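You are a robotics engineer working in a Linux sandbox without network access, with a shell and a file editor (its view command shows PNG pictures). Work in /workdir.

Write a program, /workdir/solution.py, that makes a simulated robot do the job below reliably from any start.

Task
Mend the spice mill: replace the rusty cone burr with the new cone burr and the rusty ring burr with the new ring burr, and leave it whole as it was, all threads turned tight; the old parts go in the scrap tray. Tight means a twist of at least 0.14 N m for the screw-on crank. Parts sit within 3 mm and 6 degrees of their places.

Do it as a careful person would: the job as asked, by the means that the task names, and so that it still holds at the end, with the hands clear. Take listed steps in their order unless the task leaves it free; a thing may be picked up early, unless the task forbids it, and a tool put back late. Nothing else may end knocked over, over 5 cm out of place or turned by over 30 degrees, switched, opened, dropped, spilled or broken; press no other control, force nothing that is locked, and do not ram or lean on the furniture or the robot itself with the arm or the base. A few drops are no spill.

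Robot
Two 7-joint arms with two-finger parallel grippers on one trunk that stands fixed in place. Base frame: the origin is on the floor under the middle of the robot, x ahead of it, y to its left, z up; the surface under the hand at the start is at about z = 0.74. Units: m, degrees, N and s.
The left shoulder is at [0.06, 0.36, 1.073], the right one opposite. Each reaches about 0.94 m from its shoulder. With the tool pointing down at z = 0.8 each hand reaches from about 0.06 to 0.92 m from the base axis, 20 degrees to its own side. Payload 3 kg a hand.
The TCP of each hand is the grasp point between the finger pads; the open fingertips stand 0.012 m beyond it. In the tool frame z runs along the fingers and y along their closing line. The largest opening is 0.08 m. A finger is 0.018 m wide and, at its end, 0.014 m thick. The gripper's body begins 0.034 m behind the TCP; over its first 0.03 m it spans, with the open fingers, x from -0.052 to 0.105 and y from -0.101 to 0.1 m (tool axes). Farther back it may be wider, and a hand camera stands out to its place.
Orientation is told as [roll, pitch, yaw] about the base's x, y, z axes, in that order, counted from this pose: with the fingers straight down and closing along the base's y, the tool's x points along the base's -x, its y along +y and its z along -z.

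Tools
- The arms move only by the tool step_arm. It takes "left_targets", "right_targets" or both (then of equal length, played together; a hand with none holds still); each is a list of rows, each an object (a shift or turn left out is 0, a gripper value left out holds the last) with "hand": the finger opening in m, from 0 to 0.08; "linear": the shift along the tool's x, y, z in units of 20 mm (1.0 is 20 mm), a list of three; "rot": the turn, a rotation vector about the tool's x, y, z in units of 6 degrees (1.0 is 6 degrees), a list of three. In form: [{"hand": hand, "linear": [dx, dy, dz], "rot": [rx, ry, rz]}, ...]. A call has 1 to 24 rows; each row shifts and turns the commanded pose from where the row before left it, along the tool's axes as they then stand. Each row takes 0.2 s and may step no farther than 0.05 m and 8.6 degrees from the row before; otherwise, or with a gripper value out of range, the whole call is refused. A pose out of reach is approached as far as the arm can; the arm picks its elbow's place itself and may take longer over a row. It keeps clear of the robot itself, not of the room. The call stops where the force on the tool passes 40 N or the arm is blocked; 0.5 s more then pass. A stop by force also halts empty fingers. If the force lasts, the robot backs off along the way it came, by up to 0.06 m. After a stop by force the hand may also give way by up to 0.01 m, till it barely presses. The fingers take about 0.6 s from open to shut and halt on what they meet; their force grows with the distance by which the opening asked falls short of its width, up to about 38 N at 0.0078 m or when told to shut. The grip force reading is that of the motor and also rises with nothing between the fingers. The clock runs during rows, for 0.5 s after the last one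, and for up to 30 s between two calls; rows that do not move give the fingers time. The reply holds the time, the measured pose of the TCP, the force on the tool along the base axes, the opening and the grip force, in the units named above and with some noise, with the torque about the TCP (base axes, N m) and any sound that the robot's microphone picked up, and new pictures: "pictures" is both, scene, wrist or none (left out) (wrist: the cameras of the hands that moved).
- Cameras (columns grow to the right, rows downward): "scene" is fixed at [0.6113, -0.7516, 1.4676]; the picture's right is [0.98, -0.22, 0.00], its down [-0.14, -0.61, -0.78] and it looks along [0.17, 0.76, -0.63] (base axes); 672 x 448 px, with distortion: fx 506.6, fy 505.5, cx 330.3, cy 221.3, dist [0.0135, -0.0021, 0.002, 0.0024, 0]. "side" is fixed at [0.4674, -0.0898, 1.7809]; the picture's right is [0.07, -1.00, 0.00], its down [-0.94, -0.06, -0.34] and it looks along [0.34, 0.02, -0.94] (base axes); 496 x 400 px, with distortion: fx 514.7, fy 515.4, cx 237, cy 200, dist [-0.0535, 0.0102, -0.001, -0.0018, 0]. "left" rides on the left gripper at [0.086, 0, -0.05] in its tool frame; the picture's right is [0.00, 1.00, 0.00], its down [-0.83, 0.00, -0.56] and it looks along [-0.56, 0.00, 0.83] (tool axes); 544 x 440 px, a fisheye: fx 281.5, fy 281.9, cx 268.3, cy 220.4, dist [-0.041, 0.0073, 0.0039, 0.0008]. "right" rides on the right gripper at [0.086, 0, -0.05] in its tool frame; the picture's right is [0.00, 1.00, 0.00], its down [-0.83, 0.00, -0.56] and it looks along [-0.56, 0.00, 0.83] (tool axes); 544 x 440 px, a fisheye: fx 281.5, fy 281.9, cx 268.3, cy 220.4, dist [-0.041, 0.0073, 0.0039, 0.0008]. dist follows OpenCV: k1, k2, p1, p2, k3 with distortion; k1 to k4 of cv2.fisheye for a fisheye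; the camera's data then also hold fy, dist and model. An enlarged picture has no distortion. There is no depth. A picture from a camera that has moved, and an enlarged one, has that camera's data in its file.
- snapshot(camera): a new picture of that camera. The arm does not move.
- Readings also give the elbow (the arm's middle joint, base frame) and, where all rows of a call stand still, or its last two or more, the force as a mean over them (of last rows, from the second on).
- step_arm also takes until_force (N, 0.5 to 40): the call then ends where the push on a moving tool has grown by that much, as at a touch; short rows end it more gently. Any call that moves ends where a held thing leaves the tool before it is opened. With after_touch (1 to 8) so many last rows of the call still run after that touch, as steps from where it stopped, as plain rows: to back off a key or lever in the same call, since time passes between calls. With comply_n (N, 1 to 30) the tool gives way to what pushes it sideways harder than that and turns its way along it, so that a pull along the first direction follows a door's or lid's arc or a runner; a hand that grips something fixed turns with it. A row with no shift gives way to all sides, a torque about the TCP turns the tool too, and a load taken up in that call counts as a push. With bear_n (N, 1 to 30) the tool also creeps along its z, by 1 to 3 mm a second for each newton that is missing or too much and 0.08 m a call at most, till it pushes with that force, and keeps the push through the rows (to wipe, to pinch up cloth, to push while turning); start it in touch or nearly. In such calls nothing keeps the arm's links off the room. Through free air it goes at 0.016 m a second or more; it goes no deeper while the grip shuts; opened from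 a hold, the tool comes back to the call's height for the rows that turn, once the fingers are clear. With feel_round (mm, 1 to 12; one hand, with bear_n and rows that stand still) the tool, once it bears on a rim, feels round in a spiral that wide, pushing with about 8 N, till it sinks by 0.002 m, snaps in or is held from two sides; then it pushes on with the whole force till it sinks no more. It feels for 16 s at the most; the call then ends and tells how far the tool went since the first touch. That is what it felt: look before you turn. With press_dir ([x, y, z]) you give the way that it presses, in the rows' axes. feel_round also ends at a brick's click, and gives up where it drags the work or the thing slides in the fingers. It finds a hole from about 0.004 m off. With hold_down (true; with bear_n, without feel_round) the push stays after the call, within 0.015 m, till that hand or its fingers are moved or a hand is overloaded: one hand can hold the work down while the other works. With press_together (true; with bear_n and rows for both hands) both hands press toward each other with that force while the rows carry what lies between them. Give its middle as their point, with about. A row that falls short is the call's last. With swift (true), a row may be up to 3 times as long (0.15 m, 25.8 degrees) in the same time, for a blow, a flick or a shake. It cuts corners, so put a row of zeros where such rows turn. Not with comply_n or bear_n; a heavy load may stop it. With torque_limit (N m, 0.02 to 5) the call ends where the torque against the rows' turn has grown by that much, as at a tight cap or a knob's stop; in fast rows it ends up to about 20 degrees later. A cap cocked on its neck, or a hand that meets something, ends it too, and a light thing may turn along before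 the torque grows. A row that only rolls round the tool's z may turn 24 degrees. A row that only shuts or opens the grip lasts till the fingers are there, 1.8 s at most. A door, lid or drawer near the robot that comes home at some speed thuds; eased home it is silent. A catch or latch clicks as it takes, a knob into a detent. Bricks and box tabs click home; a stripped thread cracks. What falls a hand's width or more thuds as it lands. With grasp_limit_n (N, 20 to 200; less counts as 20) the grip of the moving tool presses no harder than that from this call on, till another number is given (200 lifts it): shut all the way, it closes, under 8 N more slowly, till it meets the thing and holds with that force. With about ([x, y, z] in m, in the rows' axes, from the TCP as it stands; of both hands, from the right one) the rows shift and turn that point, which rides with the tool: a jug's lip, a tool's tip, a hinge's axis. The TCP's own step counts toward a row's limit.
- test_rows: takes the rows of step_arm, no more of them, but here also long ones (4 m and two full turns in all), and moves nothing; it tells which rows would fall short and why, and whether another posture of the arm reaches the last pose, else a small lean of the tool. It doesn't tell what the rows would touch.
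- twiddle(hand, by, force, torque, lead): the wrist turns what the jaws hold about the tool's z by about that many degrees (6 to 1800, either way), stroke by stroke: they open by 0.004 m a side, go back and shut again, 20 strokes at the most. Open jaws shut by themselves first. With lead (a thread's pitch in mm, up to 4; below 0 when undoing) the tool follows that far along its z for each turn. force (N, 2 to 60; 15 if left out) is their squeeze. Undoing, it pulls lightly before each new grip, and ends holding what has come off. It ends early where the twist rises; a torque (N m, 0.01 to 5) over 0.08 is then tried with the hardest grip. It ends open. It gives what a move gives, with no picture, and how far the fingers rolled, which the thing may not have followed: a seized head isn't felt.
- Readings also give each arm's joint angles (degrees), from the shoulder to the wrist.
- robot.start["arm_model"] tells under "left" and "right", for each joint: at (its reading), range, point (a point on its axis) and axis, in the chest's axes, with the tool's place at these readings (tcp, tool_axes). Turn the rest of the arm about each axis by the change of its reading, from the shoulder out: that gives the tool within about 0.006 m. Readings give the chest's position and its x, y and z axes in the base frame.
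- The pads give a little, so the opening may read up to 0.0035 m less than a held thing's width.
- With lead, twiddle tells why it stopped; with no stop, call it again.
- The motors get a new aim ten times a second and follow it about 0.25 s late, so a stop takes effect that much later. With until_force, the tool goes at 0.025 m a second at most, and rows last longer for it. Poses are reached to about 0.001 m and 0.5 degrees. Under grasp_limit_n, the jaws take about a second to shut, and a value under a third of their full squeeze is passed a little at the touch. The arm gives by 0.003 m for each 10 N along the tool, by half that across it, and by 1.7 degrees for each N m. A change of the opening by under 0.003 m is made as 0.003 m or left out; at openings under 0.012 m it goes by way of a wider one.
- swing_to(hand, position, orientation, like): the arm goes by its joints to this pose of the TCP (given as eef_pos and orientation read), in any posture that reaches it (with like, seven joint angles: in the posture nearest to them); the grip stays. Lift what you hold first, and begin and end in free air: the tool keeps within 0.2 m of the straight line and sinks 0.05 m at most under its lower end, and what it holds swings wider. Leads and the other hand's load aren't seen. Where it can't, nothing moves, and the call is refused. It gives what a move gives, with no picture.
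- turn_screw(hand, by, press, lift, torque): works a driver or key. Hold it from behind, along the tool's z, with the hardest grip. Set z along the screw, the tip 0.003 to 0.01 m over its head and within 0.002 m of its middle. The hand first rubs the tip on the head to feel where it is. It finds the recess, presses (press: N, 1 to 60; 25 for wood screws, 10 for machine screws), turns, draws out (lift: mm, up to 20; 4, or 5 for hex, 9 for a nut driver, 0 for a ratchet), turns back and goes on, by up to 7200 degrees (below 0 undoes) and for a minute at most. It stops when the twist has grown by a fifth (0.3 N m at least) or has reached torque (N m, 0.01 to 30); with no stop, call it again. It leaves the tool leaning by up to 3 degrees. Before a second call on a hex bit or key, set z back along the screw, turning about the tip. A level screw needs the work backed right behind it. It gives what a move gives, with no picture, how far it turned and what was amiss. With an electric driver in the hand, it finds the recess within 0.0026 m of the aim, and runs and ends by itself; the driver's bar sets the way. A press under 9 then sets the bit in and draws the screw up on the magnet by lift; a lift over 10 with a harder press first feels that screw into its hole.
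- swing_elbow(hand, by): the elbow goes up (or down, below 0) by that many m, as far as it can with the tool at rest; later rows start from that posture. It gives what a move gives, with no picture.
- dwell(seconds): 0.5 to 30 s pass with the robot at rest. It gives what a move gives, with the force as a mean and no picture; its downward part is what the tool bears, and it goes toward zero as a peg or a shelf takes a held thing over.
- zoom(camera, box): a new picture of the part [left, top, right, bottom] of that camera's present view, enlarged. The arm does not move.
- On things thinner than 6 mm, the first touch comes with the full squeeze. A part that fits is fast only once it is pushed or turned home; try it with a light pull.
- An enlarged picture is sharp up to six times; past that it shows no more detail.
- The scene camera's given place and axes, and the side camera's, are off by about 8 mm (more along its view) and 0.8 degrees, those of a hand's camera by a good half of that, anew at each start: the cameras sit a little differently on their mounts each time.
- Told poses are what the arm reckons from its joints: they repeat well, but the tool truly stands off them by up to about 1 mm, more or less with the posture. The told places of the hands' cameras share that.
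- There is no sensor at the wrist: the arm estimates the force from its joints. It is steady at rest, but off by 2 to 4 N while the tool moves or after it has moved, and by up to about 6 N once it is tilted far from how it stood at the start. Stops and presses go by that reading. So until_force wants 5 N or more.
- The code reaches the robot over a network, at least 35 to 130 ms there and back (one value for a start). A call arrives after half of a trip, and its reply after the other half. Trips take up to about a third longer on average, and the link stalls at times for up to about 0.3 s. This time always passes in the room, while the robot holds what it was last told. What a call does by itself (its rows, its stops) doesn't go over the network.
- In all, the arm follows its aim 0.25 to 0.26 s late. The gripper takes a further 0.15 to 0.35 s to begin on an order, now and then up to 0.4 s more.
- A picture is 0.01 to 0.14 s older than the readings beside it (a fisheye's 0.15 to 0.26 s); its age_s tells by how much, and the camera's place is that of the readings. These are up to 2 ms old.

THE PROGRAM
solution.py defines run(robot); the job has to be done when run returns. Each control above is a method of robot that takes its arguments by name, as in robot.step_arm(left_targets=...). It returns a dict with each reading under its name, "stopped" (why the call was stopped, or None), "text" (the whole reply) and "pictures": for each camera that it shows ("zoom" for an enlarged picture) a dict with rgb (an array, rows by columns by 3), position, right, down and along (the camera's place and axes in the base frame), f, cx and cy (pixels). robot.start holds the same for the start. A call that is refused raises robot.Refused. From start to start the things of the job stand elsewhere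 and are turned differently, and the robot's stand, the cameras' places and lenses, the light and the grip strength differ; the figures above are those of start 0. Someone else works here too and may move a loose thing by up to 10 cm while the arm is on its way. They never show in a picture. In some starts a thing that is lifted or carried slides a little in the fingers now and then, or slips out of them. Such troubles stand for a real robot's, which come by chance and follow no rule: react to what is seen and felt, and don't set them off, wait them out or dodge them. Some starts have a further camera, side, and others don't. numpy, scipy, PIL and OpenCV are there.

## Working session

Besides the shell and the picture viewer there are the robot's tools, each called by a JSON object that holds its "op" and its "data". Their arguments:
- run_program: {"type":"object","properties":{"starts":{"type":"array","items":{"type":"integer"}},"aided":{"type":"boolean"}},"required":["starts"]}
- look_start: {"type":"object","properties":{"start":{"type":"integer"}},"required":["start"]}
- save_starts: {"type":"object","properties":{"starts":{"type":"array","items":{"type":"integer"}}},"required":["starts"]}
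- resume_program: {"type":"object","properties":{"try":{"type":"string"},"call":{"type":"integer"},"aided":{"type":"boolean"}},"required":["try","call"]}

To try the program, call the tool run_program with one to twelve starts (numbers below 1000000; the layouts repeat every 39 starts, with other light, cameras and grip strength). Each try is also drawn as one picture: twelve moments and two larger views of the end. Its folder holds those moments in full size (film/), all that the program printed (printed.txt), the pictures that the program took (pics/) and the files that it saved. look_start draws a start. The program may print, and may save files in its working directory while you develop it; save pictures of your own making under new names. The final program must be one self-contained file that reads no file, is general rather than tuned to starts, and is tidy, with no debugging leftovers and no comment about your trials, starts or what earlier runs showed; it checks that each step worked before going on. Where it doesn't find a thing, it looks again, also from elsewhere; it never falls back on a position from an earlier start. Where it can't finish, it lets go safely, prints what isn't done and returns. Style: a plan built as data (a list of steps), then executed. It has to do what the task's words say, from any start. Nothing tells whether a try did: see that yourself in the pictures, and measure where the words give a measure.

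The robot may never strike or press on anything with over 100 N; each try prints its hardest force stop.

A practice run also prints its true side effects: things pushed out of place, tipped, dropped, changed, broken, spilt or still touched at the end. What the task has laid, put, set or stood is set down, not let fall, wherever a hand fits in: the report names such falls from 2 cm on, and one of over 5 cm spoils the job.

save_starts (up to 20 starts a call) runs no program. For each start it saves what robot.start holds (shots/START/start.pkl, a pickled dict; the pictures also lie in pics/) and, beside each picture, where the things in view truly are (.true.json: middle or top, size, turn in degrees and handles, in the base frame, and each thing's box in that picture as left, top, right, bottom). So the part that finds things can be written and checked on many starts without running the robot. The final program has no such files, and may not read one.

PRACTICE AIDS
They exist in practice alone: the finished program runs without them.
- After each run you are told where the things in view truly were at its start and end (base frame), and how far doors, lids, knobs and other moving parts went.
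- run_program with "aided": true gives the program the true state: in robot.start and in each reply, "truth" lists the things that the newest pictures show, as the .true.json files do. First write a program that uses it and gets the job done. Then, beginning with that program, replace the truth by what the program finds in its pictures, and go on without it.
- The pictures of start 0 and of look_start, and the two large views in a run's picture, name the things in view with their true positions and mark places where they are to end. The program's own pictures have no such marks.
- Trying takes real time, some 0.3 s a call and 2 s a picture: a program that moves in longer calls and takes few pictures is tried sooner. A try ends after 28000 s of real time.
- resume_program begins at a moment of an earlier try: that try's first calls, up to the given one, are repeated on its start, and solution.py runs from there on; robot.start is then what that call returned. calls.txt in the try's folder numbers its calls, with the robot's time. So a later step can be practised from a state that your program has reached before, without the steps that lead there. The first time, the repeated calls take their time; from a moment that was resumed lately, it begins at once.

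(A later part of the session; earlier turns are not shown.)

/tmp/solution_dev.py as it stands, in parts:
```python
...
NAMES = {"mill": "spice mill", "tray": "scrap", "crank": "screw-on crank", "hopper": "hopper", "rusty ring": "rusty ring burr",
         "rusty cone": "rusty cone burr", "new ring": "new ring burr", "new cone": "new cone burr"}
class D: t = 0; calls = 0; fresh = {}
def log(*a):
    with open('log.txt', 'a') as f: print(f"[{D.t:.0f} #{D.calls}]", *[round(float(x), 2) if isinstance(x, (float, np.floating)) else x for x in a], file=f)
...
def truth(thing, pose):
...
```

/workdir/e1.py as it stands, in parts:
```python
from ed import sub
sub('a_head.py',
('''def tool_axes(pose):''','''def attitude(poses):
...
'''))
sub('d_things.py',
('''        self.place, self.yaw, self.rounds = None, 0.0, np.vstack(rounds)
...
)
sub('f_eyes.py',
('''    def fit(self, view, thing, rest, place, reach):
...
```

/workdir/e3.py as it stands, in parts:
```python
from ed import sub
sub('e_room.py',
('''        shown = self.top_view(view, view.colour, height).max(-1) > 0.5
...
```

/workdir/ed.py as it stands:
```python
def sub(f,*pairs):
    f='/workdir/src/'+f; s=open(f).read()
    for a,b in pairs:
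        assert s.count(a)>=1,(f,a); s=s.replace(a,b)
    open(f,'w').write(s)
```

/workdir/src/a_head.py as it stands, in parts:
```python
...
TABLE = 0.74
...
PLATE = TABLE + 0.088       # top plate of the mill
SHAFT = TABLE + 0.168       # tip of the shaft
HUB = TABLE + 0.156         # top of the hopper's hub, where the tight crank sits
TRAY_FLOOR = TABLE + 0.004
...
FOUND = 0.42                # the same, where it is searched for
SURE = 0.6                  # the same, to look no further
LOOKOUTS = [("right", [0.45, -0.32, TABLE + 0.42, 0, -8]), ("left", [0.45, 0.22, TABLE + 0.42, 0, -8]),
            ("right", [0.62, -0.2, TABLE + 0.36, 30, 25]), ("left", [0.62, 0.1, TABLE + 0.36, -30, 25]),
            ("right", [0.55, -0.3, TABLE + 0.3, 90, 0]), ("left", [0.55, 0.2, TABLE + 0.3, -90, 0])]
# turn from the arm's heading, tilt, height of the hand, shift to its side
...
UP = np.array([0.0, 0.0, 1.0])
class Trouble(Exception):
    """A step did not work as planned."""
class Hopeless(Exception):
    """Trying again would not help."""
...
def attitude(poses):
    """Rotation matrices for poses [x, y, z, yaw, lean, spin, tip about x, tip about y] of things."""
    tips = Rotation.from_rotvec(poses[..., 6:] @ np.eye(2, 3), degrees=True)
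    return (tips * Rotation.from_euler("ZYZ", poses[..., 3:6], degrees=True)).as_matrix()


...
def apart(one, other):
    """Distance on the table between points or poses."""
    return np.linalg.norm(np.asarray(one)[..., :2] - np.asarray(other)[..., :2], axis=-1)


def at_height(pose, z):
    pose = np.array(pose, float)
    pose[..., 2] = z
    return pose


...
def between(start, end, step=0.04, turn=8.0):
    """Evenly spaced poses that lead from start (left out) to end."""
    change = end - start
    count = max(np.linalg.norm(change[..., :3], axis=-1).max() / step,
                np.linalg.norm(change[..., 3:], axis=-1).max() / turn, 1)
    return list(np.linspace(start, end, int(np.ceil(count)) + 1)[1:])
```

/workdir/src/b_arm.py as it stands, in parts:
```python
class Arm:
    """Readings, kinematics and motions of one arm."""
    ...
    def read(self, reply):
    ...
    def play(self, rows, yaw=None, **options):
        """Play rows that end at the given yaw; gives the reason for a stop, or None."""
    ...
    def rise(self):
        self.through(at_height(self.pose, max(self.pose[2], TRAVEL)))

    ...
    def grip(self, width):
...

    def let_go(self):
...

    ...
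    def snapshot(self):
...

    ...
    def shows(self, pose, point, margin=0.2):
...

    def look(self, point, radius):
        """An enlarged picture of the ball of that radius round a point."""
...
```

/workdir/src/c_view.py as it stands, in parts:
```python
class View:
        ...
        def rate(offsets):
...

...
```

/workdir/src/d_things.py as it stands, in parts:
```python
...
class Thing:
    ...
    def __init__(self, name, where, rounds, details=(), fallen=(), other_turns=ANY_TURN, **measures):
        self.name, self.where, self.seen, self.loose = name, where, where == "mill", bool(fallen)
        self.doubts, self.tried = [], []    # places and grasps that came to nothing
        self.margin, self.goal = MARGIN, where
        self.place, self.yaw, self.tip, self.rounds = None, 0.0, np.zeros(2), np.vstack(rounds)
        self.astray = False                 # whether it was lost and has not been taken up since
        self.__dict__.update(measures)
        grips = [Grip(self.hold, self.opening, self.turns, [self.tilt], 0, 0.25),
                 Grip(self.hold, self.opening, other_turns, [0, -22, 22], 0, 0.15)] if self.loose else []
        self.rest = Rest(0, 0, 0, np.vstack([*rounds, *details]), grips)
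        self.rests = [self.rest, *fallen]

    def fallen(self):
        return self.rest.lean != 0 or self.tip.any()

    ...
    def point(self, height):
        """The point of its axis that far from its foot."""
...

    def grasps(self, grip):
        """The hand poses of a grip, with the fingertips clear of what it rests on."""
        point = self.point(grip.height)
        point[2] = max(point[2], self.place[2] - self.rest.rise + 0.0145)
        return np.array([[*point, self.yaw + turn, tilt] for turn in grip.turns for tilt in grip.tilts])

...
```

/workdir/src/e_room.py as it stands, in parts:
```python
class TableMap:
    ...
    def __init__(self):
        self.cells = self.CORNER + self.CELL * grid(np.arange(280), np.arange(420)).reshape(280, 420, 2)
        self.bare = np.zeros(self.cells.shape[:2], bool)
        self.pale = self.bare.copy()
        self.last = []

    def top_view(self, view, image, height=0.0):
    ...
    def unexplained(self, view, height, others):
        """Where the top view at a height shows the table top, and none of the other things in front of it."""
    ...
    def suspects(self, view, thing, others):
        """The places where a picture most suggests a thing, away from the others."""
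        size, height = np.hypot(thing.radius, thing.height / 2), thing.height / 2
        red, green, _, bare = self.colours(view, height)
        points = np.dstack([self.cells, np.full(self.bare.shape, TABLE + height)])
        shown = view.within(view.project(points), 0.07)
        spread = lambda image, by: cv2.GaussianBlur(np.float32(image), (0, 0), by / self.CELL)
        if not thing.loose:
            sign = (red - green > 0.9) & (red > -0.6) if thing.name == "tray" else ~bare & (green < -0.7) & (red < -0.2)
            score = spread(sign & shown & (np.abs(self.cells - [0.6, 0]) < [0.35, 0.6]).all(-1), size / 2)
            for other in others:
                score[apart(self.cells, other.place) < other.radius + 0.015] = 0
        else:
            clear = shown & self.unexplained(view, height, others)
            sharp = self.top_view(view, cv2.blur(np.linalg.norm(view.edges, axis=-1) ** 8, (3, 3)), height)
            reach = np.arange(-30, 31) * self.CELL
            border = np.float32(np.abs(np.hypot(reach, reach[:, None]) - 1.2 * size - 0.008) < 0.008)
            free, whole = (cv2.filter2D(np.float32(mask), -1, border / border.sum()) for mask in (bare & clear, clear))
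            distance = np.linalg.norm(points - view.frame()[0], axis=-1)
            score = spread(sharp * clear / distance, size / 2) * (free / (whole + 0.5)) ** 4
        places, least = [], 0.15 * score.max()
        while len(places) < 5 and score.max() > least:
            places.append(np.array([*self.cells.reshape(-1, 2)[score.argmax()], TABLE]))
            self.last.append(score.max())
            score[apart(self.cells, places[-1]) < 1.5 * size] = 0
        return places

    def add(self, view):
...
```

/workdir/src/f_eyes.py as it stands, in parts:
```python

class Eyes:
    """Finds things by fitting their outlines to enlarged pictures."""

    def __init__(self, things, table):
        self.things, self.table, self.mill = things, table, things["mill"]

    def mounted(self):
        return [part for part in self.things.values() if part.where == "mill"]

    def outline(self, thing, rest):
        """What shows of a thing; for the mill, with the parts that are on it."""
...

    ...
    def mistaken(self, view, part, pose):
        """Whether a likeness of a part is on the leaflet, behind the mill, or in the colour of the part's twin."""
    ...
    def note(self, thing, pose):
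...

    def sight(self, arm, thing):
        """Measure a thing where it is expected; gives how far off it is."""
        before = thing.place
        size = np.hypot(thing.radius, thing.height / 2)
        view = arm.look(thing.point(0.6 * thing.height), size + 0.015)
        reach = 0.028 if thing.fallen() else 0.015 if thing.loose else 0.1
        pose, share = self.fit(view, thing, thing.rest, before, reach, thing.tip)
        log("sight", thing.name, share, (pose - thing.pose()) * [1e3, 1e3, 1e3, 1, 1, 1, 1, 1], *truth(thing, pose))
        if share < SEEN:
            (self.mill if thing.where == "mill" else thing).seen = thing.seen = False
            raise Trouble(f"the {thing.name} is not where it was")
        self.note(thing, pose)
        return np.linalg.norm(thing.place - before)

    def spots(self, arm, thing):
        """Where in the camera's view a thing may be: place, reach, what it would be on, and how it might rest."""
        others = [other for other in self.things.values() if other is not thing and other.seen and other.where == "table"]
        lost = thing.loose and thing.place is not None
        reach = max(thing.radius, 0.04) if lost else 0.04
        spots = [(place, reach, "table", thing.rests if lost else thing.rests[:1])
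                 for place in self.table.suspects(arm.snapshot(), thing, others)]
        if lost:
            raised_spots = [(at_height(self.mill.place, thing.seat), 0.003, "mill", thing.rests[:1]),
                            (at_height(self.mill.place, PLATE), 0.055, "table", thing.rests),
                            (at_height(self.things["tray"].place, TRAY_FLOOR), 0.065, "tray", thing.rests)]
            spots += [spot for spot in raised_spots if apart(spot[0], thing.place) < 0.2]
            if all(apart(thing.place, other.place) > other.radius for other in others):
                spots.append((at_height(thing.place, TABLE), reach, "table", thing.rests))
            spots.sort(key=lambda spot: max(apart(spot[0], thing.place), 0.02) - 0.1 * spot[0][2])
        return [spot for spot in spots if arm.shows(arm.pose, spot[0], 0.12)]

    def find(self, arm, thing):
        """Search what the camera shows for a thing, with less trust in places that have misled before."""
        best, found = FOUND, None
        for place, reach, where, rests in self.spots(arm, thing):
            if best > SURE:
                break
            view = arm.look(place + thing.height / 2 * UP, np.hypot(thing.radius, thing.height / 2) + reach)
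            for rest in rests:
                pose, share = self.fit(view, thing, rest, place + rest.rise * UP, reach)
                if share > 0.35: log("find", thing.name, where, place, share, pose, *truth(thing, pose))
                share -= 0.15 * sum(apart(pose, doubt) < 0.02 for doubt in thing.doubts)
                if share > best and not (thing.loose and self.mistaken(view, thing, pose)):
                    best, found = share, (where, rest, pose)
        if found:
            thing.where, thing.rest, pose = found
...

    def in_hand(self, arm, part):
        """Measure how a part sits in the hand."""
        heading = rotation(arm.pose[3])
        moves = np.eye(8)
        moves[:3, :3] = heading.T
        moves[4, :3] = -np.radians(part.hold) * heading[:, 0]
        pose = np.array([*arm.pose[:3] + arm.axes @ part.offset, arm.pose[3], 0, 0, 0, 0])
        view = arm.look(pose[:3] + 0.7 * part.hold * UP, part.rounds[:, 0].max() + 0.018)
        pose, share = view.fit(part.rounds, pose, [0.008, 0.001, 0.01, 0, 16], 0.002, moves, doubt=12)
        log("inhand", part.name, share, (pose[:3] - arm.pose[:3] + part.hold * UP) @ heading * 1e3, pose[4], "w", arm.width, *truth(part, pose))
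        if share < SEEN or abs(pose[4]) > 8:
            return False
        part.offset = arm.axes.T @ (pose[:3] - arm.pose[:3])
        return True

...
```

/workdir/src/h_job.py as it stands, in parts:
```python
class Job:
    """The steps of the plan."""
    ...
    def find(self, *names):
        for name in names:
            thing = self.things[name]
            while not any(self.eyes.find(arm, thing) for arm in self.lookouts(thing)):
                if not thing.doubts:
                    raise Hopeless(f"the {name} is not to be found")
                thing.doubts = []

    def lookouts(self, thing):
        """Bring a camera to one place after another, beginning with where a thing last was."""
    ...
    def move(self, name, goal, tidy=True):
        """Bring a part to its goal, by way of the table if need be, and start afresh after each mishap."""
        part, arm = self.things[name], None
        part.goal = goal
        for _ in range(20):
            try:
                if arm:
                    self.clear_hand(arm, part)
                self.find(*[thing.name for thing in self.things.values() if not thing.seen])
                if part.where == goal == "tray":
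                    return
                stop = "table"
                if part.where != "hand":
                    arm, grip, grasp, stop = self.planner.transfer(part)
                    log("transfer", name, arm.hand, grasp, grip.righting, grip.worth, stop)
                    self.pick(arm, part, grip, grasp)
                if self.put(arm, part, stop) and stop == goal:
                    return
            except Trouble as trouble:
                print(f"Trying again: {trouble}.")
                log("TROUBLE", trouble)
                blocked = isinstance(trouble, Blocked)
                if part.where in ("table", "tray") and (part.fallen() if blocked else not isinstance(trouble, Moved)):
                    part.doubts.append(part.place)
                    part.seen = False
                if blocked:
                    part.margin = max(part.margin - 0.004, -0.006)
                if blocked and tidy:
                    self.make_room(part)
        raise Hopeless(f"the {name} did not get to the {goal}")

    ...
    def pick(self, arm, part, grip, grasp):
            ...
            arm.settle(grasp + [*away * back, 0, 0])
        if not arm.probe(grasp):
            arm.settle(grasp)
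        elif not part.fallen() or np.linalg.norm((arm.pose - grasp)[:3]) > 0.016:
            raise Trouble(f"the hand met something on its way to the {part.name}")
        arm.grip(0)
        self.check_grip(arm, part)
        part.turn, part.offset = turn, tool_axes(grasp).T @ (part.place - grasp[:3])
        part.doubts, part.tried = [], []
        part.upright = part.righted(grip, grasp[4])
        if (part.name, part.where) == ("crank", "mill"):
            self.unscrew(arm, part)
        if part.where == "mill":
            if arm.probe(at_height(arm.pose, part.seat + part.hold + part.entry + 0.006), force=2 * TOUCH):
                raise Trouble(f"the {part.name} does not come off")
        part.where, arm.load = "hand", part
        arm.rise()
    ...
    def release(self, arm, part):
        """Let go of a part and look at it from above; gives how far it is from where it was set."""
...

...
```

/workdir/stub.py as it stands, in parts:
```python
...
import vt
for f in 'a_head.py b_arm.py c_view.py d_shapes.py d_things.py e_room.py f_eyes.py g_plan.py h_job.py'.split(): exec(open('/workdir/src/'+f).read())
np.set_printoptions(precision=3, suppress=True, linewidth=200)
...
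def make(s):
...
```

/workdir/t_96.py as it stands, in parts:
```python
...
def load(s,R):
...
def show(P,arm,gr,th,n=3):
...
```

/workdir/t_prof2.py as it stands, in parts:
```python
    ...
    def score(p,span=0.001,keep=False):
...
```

View /workdir/m1.png

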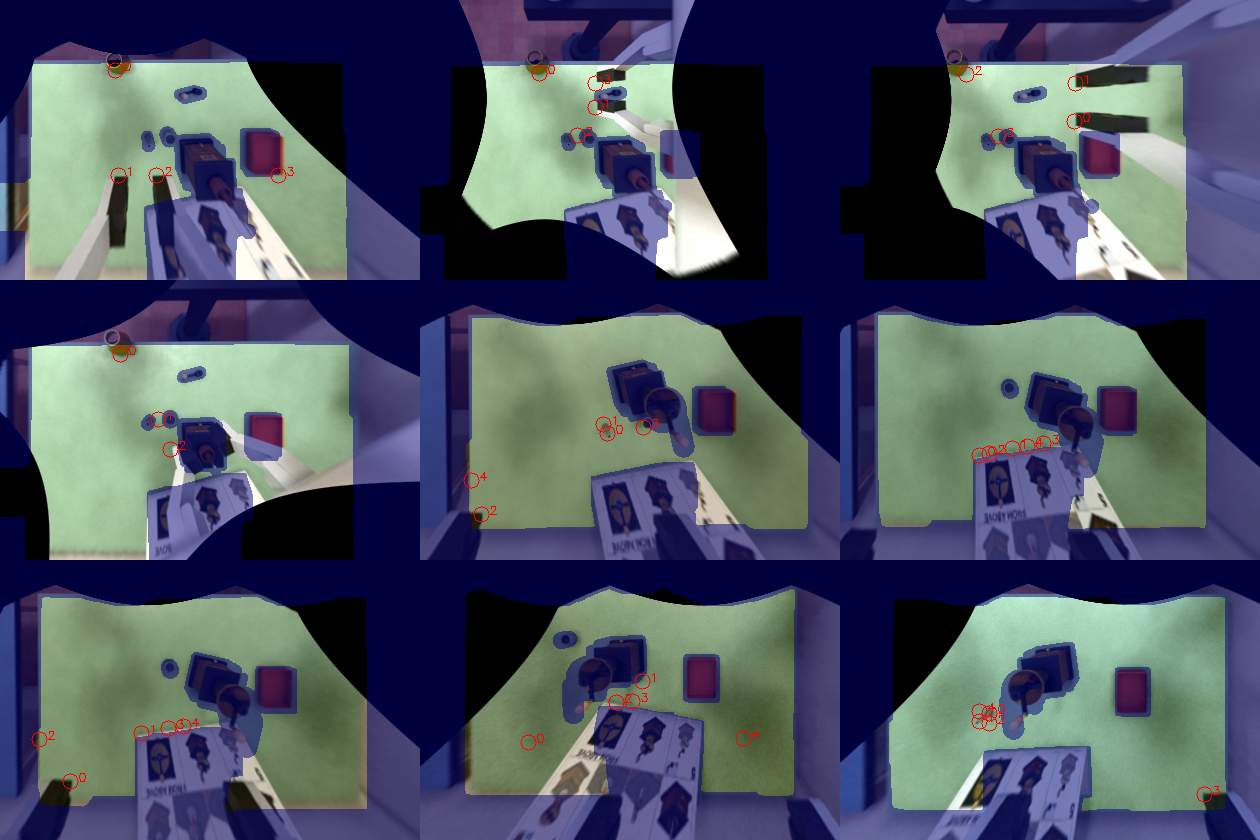

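```bash
cd /workdir; cat > e4.py <<'E'
from ed import sub
sub('e_room.py',('        self.last = []\n',''),('            self.last.append(score.max())\n',''))
sub('a_head.py',('''("left", [0.55, 0.2, TABLE + 0.3, -90, 0])]''','''("left", [0.55, 0.2, TABLE + 0.3, -90, 0]),
            ("right", [0.48, -0.42, TABLE + 0.34, 0, 35]), ("left", [0.48, 0.32, TABLE + 0.34, 0, 35]),
            ("right", [0.72, -0.3, TABLE + 0.3, 110, 10]), ("left", [0.72, 0.22, TABLE + 0.3, -110, 10]),
            ("right", [0.5, -0.06, TABLE + 0.34, 20, 35])]'''))
sub('d_things.py',
('''self.doubts, self.tried = [], []    # places and grasps that came to nothing''','''self.doubts, self.tried = [], []    # places and grasps that were tried since it was last taken up'''),
('''        point[2] = max(point[2], self.place[2] - self.rest.rise + 0.0145)
''','''        level = self.place[2] + np.min(self.rest.outline[:, :3] @ attitude(self.pose())[2])
        point[2] = max(point[2], level + 0.0145)
'''))
s=open('src/f_eyes.py').read()
a=s.index('    def spots('); b=s.index('    def in_hand(')
s=s[:a]+'''    def spots(self, arm, thing):
        """Where in the camera's view a thing may be: place, reach, what it would be on, and how it might rest."""
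        others = [other for other in self.things.values() if other is not thing and other.seen and other.place is not None]
        reach = max(thing.size(), 0.04) if thing.astray else 0.04
        spots = [(place, reach, "table", thing.rests if thing.astray else thing.rests[:1])
                 for place in self.table.suspects(arm.snapshot(), thing, others if thing.loose else [])]
        if thing.astray:
            covered = self.things["hopper"] in self.mounted() and thing.name == "crank"
            raised_spots = [(at_height(self.mill.place, thing.seat), 0.003, "mill", thing.rests[:1]),
                            (at_height(self.mill.place, SPOKES if covered else PLATE), 0.055, "table", thing.rests),
                            (at_height(self.things["tray"].place, TRAY_FLOOR), 0.065, "tray", thing.rests)]
            spots[1:1] = [spot for spot in raised_spots if apart(spot[0], thing.place) < 0.2]
            spots.append((at_height(thing.place, TABLE), reach, "table", thing.rests))
        return [spot for spot in spots if arm.shows(arm.pose, spot[0], 0.12)]

    def search(self, arm, thing):
        """Likenesses of a thing in what the camera shows, with less trust in places that have misled before."""
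        found = []
        for place, reach, where, rests in self.spots(arm, thing):
            view = arm.look(place + thing.height / 2 * UP, thing.size() + reach)
            for rest in rests:
                pose, share = self.fit(view, thing, rest, place + rest.rise * UP, reach)
                if share > 0.35: log("find", thing.name, where, place, share, pose, *truth(thing, pose))
                if share > FOUND and not (thing.loose and self.mistaken(view, thing, pose)):
                    trust = share - 0.15 * sum(apart(pose, doubt) < 0.02 for doubt in thing.doubts)
                    found.append(Likeness(trust, where, rest, pose))
            if any(likeness.trust > SURE for likeness in found):
                break
        return found

'''+s[b:]
open('src/f_eyes.py','w').write(s)
sub('f_eyes.py',('''        size = np.hypot(thing.radius, thing.height / 2)
''',''),('thing.height), size + 0.015)','thing.height), thing.size() + 0.015)'),
('''class Eyes:''','''Likeness = namedtuple("Likeness", "trust where rest pose")


class Eyes:'''))
sub('e_room.py',('size, height = np.hypot(thing.radius, thing.height / 2), thing.height / 2','size, height = thing.size(), thing.height / 2'),
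('''            for other in others:
                score[apart(self.cells, other.place) < other.radius + 0.015] = 0
        else:
            clear = shown & self.unexplained(view, height, others)
''','''        else:
            clear = shown & self.unexplained(view, height, others)
'''))
sub('f_eyes.py',('others if thing.loose else []','others'))
sub('d_things.py',('''    def fallen(self):''','''    def size(self):
        return np.hypot(self.radius, self.height / 2)

    def fallen(self):'''))
sub('a_head.py',('HUB = TABLE','SPOKES = TABLE + 0.15       # top of the hopper\'s rim and spokes\nHUB = TABLE'))
sub('h_job.py',('''        for name in names:
            thing = self.things[name]
            while not any(self.eyes.find(arm, thing) for arm in self.lookouts(thing)):
                if not thing.doubts:
                    raise Hopeless(f"the {name} is not to be found")
                thing.doubts = []
''','''        """Search for each thing from one place after another, until a likeness is good enough."""
        for thing in map(self.things.get, names):
            thing.astray = thing.loose and thing.place is not None
            found, enough = [], SURE if thing.astray else FOUND
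            for arm in self.lookouts(thing):
                found += self.eyes.search(arm, thing)
                if any(likeness.trust > enough for likeness in found):
                    break
                enough = max(enough - 0.025, FOUND)
            if not found:
                raise Hopeless(f"the {thing.name} is not to be found")
            _, thing.where, thing.rest, pose = max(found, key=lambda likeness: likeness.trust)
            self.eyes.note(thing, pose)
            thing.doubts.append(pose)
            log("found", thing.name, thing.where, _, pose, *truth(thing, pose))
'''),
('''        part, arm = self.things[name], None
        part.goal = goal
        for _ in range(20):''','''        part, arm, nudged = self.things[name], None, False
        part.goal = goal
        for _ in range(30):'''),
('''                blocked = isinstance(trouble, Blocked)
                if part.where in ("table", "tray") and (part.fallen() if blocked else not isinstance(trouble, Moved)):
                    part.doubts.append(part.place)
''','''                blocked, nudged = isinstance(trouble, Blocked), isinstance(trouble, Moved) and not nudged
                if part.where in ("table", "tray") and (part.fallen() if blocked else not nudged):
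'''),
('part.doubts, part.tried = [], []','part.astray, part.doubts, part.tried = False, [], []'))
E
python3 e4.py; cat > src/dev_lab2.py <<'E'
import pickle
D.left = 0; D.gone = set(); D.inner = 0
_move = Job.move
def move(self, name, goal, tidy=True):
    if not tidy: return _move(self, name, goal, tidy)
    if name in D.gone: return
    D.job = self; D.left = 1; D.n = 0; D.part = name; log('=====', name, goal)
    try: _move(self, name, goal); log('LAB ok', name, D.n); _print('ok' if D.n else '-', end=' ')
    except Hopeless as t:
        log('LAB failed', name, t); _print('FAILED', name, t); th = self.things[name]; th.seen = True; D.gone.add(name)
        for a in self.arms: a.let_go(); a.rise()
        if th.where == 'mill' or apart(th.place, self.mill.place) < 0.06: raise
        th.where = 'gone'
Job.move = move
Job.screw = lambda self, arm, crank: None
Job.tighten = lambda self, arm, crank: self.release(arm, crank)
_print = print
def print(*a, **k):
    if not str(a[0]).startswith('Trying'): _print(*a, **k)
_through = Arm.through
def through(self, *ends):
    if not hasattr(D, 'rng'): D.rng = np.random.default_rng(int(abs(self.first_view.rgb.astype(int).sum())) % 100000 + SEED)
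    if self.load and D.left and self.load.name == D.part:
        poses = [self.pose]
        for end in ends: poses += between(poses[-1], end, 0.025, 6)
        for k in range(1, min(len(poses), 20)):
            p = poses[k]
            if np.linalg.norm((p - poses[k - 1])[:3]) < 0.012: continue
            T = D.job.things; near = min(apart(p, T['mill'].place), apart(p, T['tray'].place) + 0.02)
            if D.rng.random() < (0.1 if near < 0.01 else 0.25 if near < 0.12 else 0.02):
                rows = self.rows((poses[1:] + poses[-1:] * 4)[:k + 3]); rows[max(k - 2, 0)]['hand'] = self.width + 0.009
                self.play(rows); self.grip(0); D.left -= 1; D.n += 1
                log('DROP', self.load.name, p, 'from mill', apart(p, T['mill'].place))
                raise Trouble('dropped')
    return _through(self, *ends)
Arm.through = through
_fit = Eyes.fit
def fit(self, view, thing, rest, place, reach, tip=(0, 0)):
    pose, share = _fit(self, view, thing, rest, place, reach, tip)
    t = D.fresh.get(NAMES[thing.name])
    if thing.astray and getattr(D, 'lastview', None) is not view:
        D.lastview = view
        with open('shots.pkl', 'ab') as f:
            pickle.dump(dict(name=thing.name, png=cv2.imencode('.jpg', view.rgb, [1, 97])[1], mount=view.arm.mount, place=place - rest.rise * UP, reach=reach, truth=t, calls=D.calls,
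                pic=dict(position=view.told_place, right=view.told_axes[:, 0], down=view.told_axes[:, 1], along=view.told_axes[:, 2], f=view.focal[0], cx=view.centre[0], cy=view.centre[1])), f)
    return pose, share
Eyes.fit = fit
SEED = 0
E
cat > t_look.py <<'E'
from t_96 import *
for s in range(0,20,3):
    job=make(s); P=job.planner
    print(s,[round(float(P.rate(job.arms[h=='left'],np.array([p],float),from_home=True)[1][0]),1) for h,p in LOOKOUTS])
job=load(12,'runs/042_start90'); T=job.things; P=job.planner
for n,p,y in (('crank',[0.661,-0.385],-75),('hopper',[0.484,-0.456],0)): T[n].where='table'; T[n].place=np.array([*p,TABLE]); T[n].yaw=y
T['new cone'].where='mill'; T['new cone'].place=at_height(job.mill.place,PLATE)
for n in 'rusty ring','rusty cone': T[n].where='tray'; T[n].place=T['tray'].place
th=T['new ring']; th.rest=th.rests[1]; th.tip=np.array([1.5,25]); th.place=np.array([0.68,-0.042,0.769]); th.goal='mill'
for m in 0.002,-0.002,-0.006:
    th.margin=m
    for arm in job.arms:
        for g in th.rest.grips: print(m,arm.hand,g.tilts,show(P,arm,th.grasps(g),th,2))
E
python3 t_look.py
```

```text
0 [1.0, 1.0, 1.0, 1.0, 1.0, 1.0, 1.0, 1.0, 1.0, 1.0, 1.0]
3 [1.0, 1.0, 1.0, 1.0, 1.0, 1.0, 1.0, 1.0, 1.0, 1.0, 1.0]
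6 [1.0, 1.0, 1.0, 1.0, 1.0, 1.0, 1.0, 1.0, 1.0, 1.0, 1.0]
9 [1.0, 1.0, 1.0, 1.0, 1.0, 1.0, 1.0, 1.0, 1.0, 1.0, 1.0]
12 [1.0, 1.0, 1.0, 1.0, 1.0, 1.0, 1.0, 1.0, 1.0, 1.0, 1.0]
15 [1.0, 1.0, 1.0, 1.0, 1.0, 1.0, 1.0, 1.0, 1.0, 1.0, 1.0]
18 [1.0, 1.0, 1.0, 1.0, 1.0, 1.0, 1.0, 1.0, 1.0, 1.0, 1.0]
0.002 right [-27] [([0.68, -0.04, 0.77, 161.0, -27.0], 0.08), ([0.68, -0.04, 0.77, 171.0, -27.0], 0.07)]
0.002 right [0, -22, 25, 45] [([0.68, -0.04, 0.77, 101.0, -22.0], -0.45), ([0.68, -0.04, 0.77, -79.0, 45.0], -0.46)]
0.002 right [0, -22, 25, 45] [([0.68, -0.04, 0.77, -9.0, 25.0], 0.23), ([0.68, -0.04, 0.77, -19.0, 25.0], 0.19)]
0.002 left [-27] [([0.68, -0.04, 0.77, -149.0, -27.0], -0.72), ([0.68, -0.04, 0.77, -139.0, -27.0], -0.99)]
0.002 left [0, -22, 25, 45] [([0.68, -0.04, 0.77, -79.0, 0.0], -0.87), ([0.68, -0.04, 0.77, 101.0, 45.0], -1.0)]
0.002 left [0, -22, 25, 45] [([0.68, -0.04, 0.77, -159.0, -22.0], -0.41), ([0.68, -0.04, 0.77, -109.0, 45.0], -0.61)]
-0.002 right [-27] [([0.68, -0.04, 0.77, 161.0, -27.0], 0.21), ([0.68, -0.04, 0.77, 171.0, -27.0], 0.2)]
-0.002 right [0, -22, 25, 45] [([0.68, -0.04, 0.77, 101.0, -22.0], -0.32), ([0.68, -0.04, 0.77, -79.0, 45.0], -0.33)]
-0.002 right [0, -22, 25, 45] [([0.68, -0.04, 0.77, -9.0, 25.0], 0.37), ([0.68, -0.04, 0.77, -19.0, 25.0], 0.32)]
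-0.002 left [-27] [([0.68, -0.04, 0.77, -149.0, -27.0], -0.59), ([0.68, -0.04, 0.77, -139.0, -27.0], -0.87)]
-0.002 left [0, -22, 25, 45] [([0.68, -0.04, 0.77, -79.0, 0.0], -0.74), ([0.68, -0.04, 0.77, 101.0, 45.0], -0.87)]
-0.002 left [0, -22, 25, 45] [([0.68, -0.04, 0.77, -159.0, -22.0], -0.28), ([0.68, -0.04, 0.77, -109.0, 45.0], -0.48)]
-0.006 right [-27] [([0.68, -0.04, 0.77, 161.0, -27.0], 0.34), ([0.68, -0.04, 0.77, 171.0, -27.0], 0.33)]
-0.006 right [0, -22, 25, 45] [([0.68, -0.04, 0.77, 101.0, -22.0], -0.19), ([0.68, -0.04, 0.77, -79.0, 45.0], -0.2)]
-0.006 right [0, -22, 25, 45] [([0.68, -0.04, 0.77, -9.0, 25.0], 0.5), ([0.68, -0.04, 0.77, -19.0, 25.0], 0.46)]
-0.006 left [-27] [([0.68, -0.04, 0.77, -149.0, -27.0], -0.46), ([0.68, -0.04, 0.77, -139.0, -27.0], -0.74)]
-0.006 left [0, -22, 25, 45] [([0.68, -0.04, 0.77, -79.0, 0.0], -0.61), ([0.68, -0.04, 0.77, 101.0, 45.0], -0.75)]
-0.006 left [0, -22, 25, 45] [([0.68, -0.04, 0.77, -159.0, -22.0], -0.15), ([0.68, -0.04, 0.77, -109.0, 45.0], -0.35)]
```

```bash
cd /workdir; ./mk dev_lab2.py
```

```text
1373 ../solution.py
```

{"op": "run_program", "data": {"starts": [1,7,12,14], "aided": true}}

```text
start 1: the program crashed; ended at 269 s after 173 calls; force stops 0; side effects: none; picture: runs/043_start1/film.png
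truly, at the start (base frame, m): spice mill middle [0.569, -0.043, 0.824], turned -82.0 degrees; new cone burr middle [0.773, -0.311, 0.761], turned -4.0 degrees; new ring burr middle [0.65, -0.191, 0.752], turned 51.0 degrees; hopper middle [0.572, -0.042, 0.865], turned -82.0 degrees; screw-on crank middle [0.602, -0.039, 0.915], turned -82.0 degrees; rusty cone burr middle [0.572, -0.042, 0.849], turned -82.0 degrees; rusty ring burr middle [0.572, -0.042, 0.84], turned -82.0 degrees; scrap top [0.675, 0.27, 0.744], turned -90.0 degrees; scrap tray middle [0.675, 0.27, 0.752], turned -90.0 degrees
truly, at the end (base frame, m): spice mill middle [0.569, -0.043, 0.824], turned -82.0 degrees; new cone burr middle [0.773, -0.311, 0.761], turned -4.0 degrees; new ring burr middle [0.65, -0.191, 0.752], turned 51.0 degrees; hopper middle [0.573, -0.042, 0.865], turned -82.0 degrees; screw-on crank middle [0.554, -0.018, 0.923], turned 37.0 degrees; rusty cone burr middle [0.573, -0.042, 0.849], turned -82.0 degrees; rusty ring burr middle [0.573, -0.042, 0.84], turned -82.0 degrees; scrap top [0.675, 0.27, 0.744], turned -90.0 degrees; scrap tray middle [0.675, 0.27, 0.752], turned -90.0 degrees
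solution.py:401: RuntimeWarning: invalid value encountered in sqrt
  shares.append(np.sqrt(met.clip(0) / (whole + 1e-6)))
Traceback (most recent call last):
  File "solution.py", line 1325, in run
    _run(Spy(robot))
    ~~~~^^^^^^^^^^^^
  File "solution.py", line 1283, in run
    getattr(job, action)(*arguments)
    ~~~~~~~~~~~~~~~~~~~~^^^^^^^^^^^^
  File "solution.py", line 1333, in move
    try: _move(self, name, goal); log('LAB ok', name, D.n); _print('ok' if D.n else '-', end=' ')
         ~~~~~^^^^^^^^^^^^^^^^^^
  File "solution.py", line 1072, in move
    self.find(*[thing.name for thing in self.things.values() if not thing.seen])
    ~~~~~~~~~^^^^^^^^^^^^^^^^^^^^^^^^^^^^^^^^^^^^^^^^^^^^^^^^^^^^^^^^^^^^^^^^^^^
  File "solution.py", line 1014, in find
    found += self.eyes.search(arm, thing)
             ~~~~~~~~~~~~~~~~^^^^^^^^^^^^
  File "solution.py", line 797, in search
    pose, share = self.fit(view, thing, rest, place + rest.rise * UP, reach)
                  ~~~~~~~~^^^^^^^^^^^^^^^^^^^^^^^^^^^^^^^^^^^^^^^^^^^^^^^^^^
  File "solution.py", line 1364, in fit
    pose, share = _fit(self, view, thing, rest, place, reach, tip)
                  ~~~~^^^^^^^^^^^^^^^^^^^^^^^^^^^^^^^^^^^^^^^^^^^^
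  File "solution.py", line 732, in fit
    return max(flat, self.propped(view, rest.outline, flat[0]), key=lambda fit: fit[1])
                     ~~~~~~~~~~~~^^^^^^^^^^^^^^^^^^^^^^^^^^^^^
  File "solution.py", line 741, in propped
    pose, share = view.fit(outline, pose, [2 * step, 2 * step, step, 7, 0, 0, 28, 28], step, moves)
                  ~~~~~~~~^^^^^^^^^^^^^^^^^^^^^^^^^^^^^^^^^^^^^^^^^^^^^^^^^^^^^^^^^^^^^^^^^^^^^^^^^
  File "solution.py", line 424, in fit
    offsets = np.array(peaks)[:, None] + step * grid(*[[0, -1, 1]] * len(moves))
              ~~~~~~~~~~~~~~~~~~~~~~~~~^~~~~~~~~~~~~~~~~~~~~~~~~~~~~~~~~~~~~~~~~
ValueError: operands could not be broadcast together with shapes (0,1) (729,6)

start 7: the program ran to its end; ended at 3886 s after 2397 calls; force stops 5, the hardest at 66 N; side effects: cm ring worn was dropped, not set down; cm hopper was dropped, not set down; cm cone was dropped, not set down; picture: runs/043_start7/film.png
truly, at the start (base frame, m): spice mill middle [0.732, -0.063, 0.824], turned -133.0 degrees; new cone burr middle [0.56, -0.385, 0.761], turned -102.0 degrees; new ring burr middle [0.634, -0.268, 0.752], turned 50.0 degrees; hopper middle [0.734, -0.065, 0.865], turned -133.0 degrees; screw-on crank middle [0.756, -0.086, 0.915], turned -133.0 degrees; rusty cone burr middle [0.734, -0.065, 0.849], turned -133.0 degrees; rusty ring burr middle [0.734, -0.065, 0.84], turned -133.0 degrees; scrap top [0.675, 0.17, 0.744], turned -90.0 degrees; scrap tray middle [0.675, 0.17, 0.752], turned -90.0 degrees
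truly, at the end (base frame, m): spice mill middle [0.733, -0.062, 0.824], turned -132.0 degrees; new cone burr middle [0.566, 0.057, 0.751], turned -109.0 degrees; new ring burr middle [0.634, -0.268, 0.752], turned 50.0 degrees; hopper middle [0.556, -0.455, 0.771], turned 0.0 degrees; screw-on crank middle [0.486, -0.174, 0.759], turned -155.0 degrees; rusty cone burr middle [0.634, 0.171, 0.765], turned -156.0 degrees; rusty ring burr middle [0.719, -0.004, 0.84], turned -133.0 degrees; scrap top [0.675, 0.172, 0.744], turned -90.0 degrees
- ok FAILED rusty ring the rusty ring is not to be found
solution.py:401: RuntimeWarning: invalid value encountered in sqrt
  shares.append(np.sqrt(met.clip(0) / (whole + 1e-6)))
ok FAILED new cone the new cone did not get to the mill
Stopped: the new cone did not get to the mill. Not done: [('move', 'new cone', 'mill'), ('move', 'new ring', 'mill'), ('move', 'hopper', 'mill'), ('move', 'crank', 'mill'), ('withdraw',)]

start 12: the program ran to its end; ended at 917 s after 611 calls; force stops 0; side effects: cm ring worn was dropped, not set down; picture: runs/043_start12/film.png
truly, at the start (base frame, m): spice mill middle [0.588, 0.016, 0.824], turned -93.0 degrees; new cone burr middle [0.561, -0.196, 0.761], turned 177.0 degrees; new ring burr middle [0.705, -0.119, 0.752], turned -79.0 degrees; hopper middle [0.591, 0.016, 0.865], turned -93.0 degrees; screw-on crank middle [0.621, 0.014, 0.915], turned -93.0 degrees; rusty cone burr middle [0.591, 0.016, 0.849], turned -93.0 degrees; rusty ring burr middle [0.591, 0.016, 0.84], turned -93.0 degrees; scrap top [0.725, 0.27, 0.744], turned -90.0 degrees
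truly, at the end (base frame, m): spice mill middle [0.588, 0.016, 0.824], turned -93.0 degrees; new cone burr middle [0.591, 0.016, 0.849], turned 100.0 degrees; new ring burr middle [0.59, 0.016, 0.84], turned -81.0 degrees; hopper middle [0.591, 0.015, 0.865], turned -93.0 degrees; screw-on crank middle [0.621, 0.014, 0.923], turned -94.0 degrees; rusty cone burr middle [0.684, 0.252, 0.765], turned 114.0 degrees; rusty ring burr middle [0.725, 0.288, 0.756], turned -18.0 degrees; scrap top [0.725, 0.27, 0.744], turned -90.0 degrees
- ok ok ok ok ok - ok The mill is mended.

start 14: the program ran to its end; ended at 1774 s after 936 calls; force stops 0; side effects: cm ring worn was dropped, not set down; cm cone worn was dropped, not set down; cm hopper was dropped, not set down; cm cone was dropped, not set down; cm ring was dropped, not set down; cm crank was dropped, not set down; picture: runs/043_start14/film.png
truly, at the start (base frame, m): spice mill middle [0.769, 0.029, 0.824], turned -41.0 degrees; new cone burr middle [0.593, 0.006, 0.761], turned 124.0 degrees; new ring burr middle [0.789, -0.175, 0.752], turned 25.0 degrees; hopper middle [0.771, 0.031, 0.865], turned -41.0 degrees; screw-on crank middle [0.791, 0.055, 0.915], turned -41.0 degrees; rusty cone burr middle [0.771, 0.031, 0.849], turned -41.0 degrees; rusty ring burr middle [0.771, 0.031, 0.84], turned -41.0 degrees; scrap top [0.725, 0.27, 0.744], turned -90.0 degrees
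truly, at the end (base frame, m): 
ok FAILED hopper the hopper is not to be found
FAILED rusty ring the rusty ring is not to be found
ok ok ok ok The mill is mended.
```

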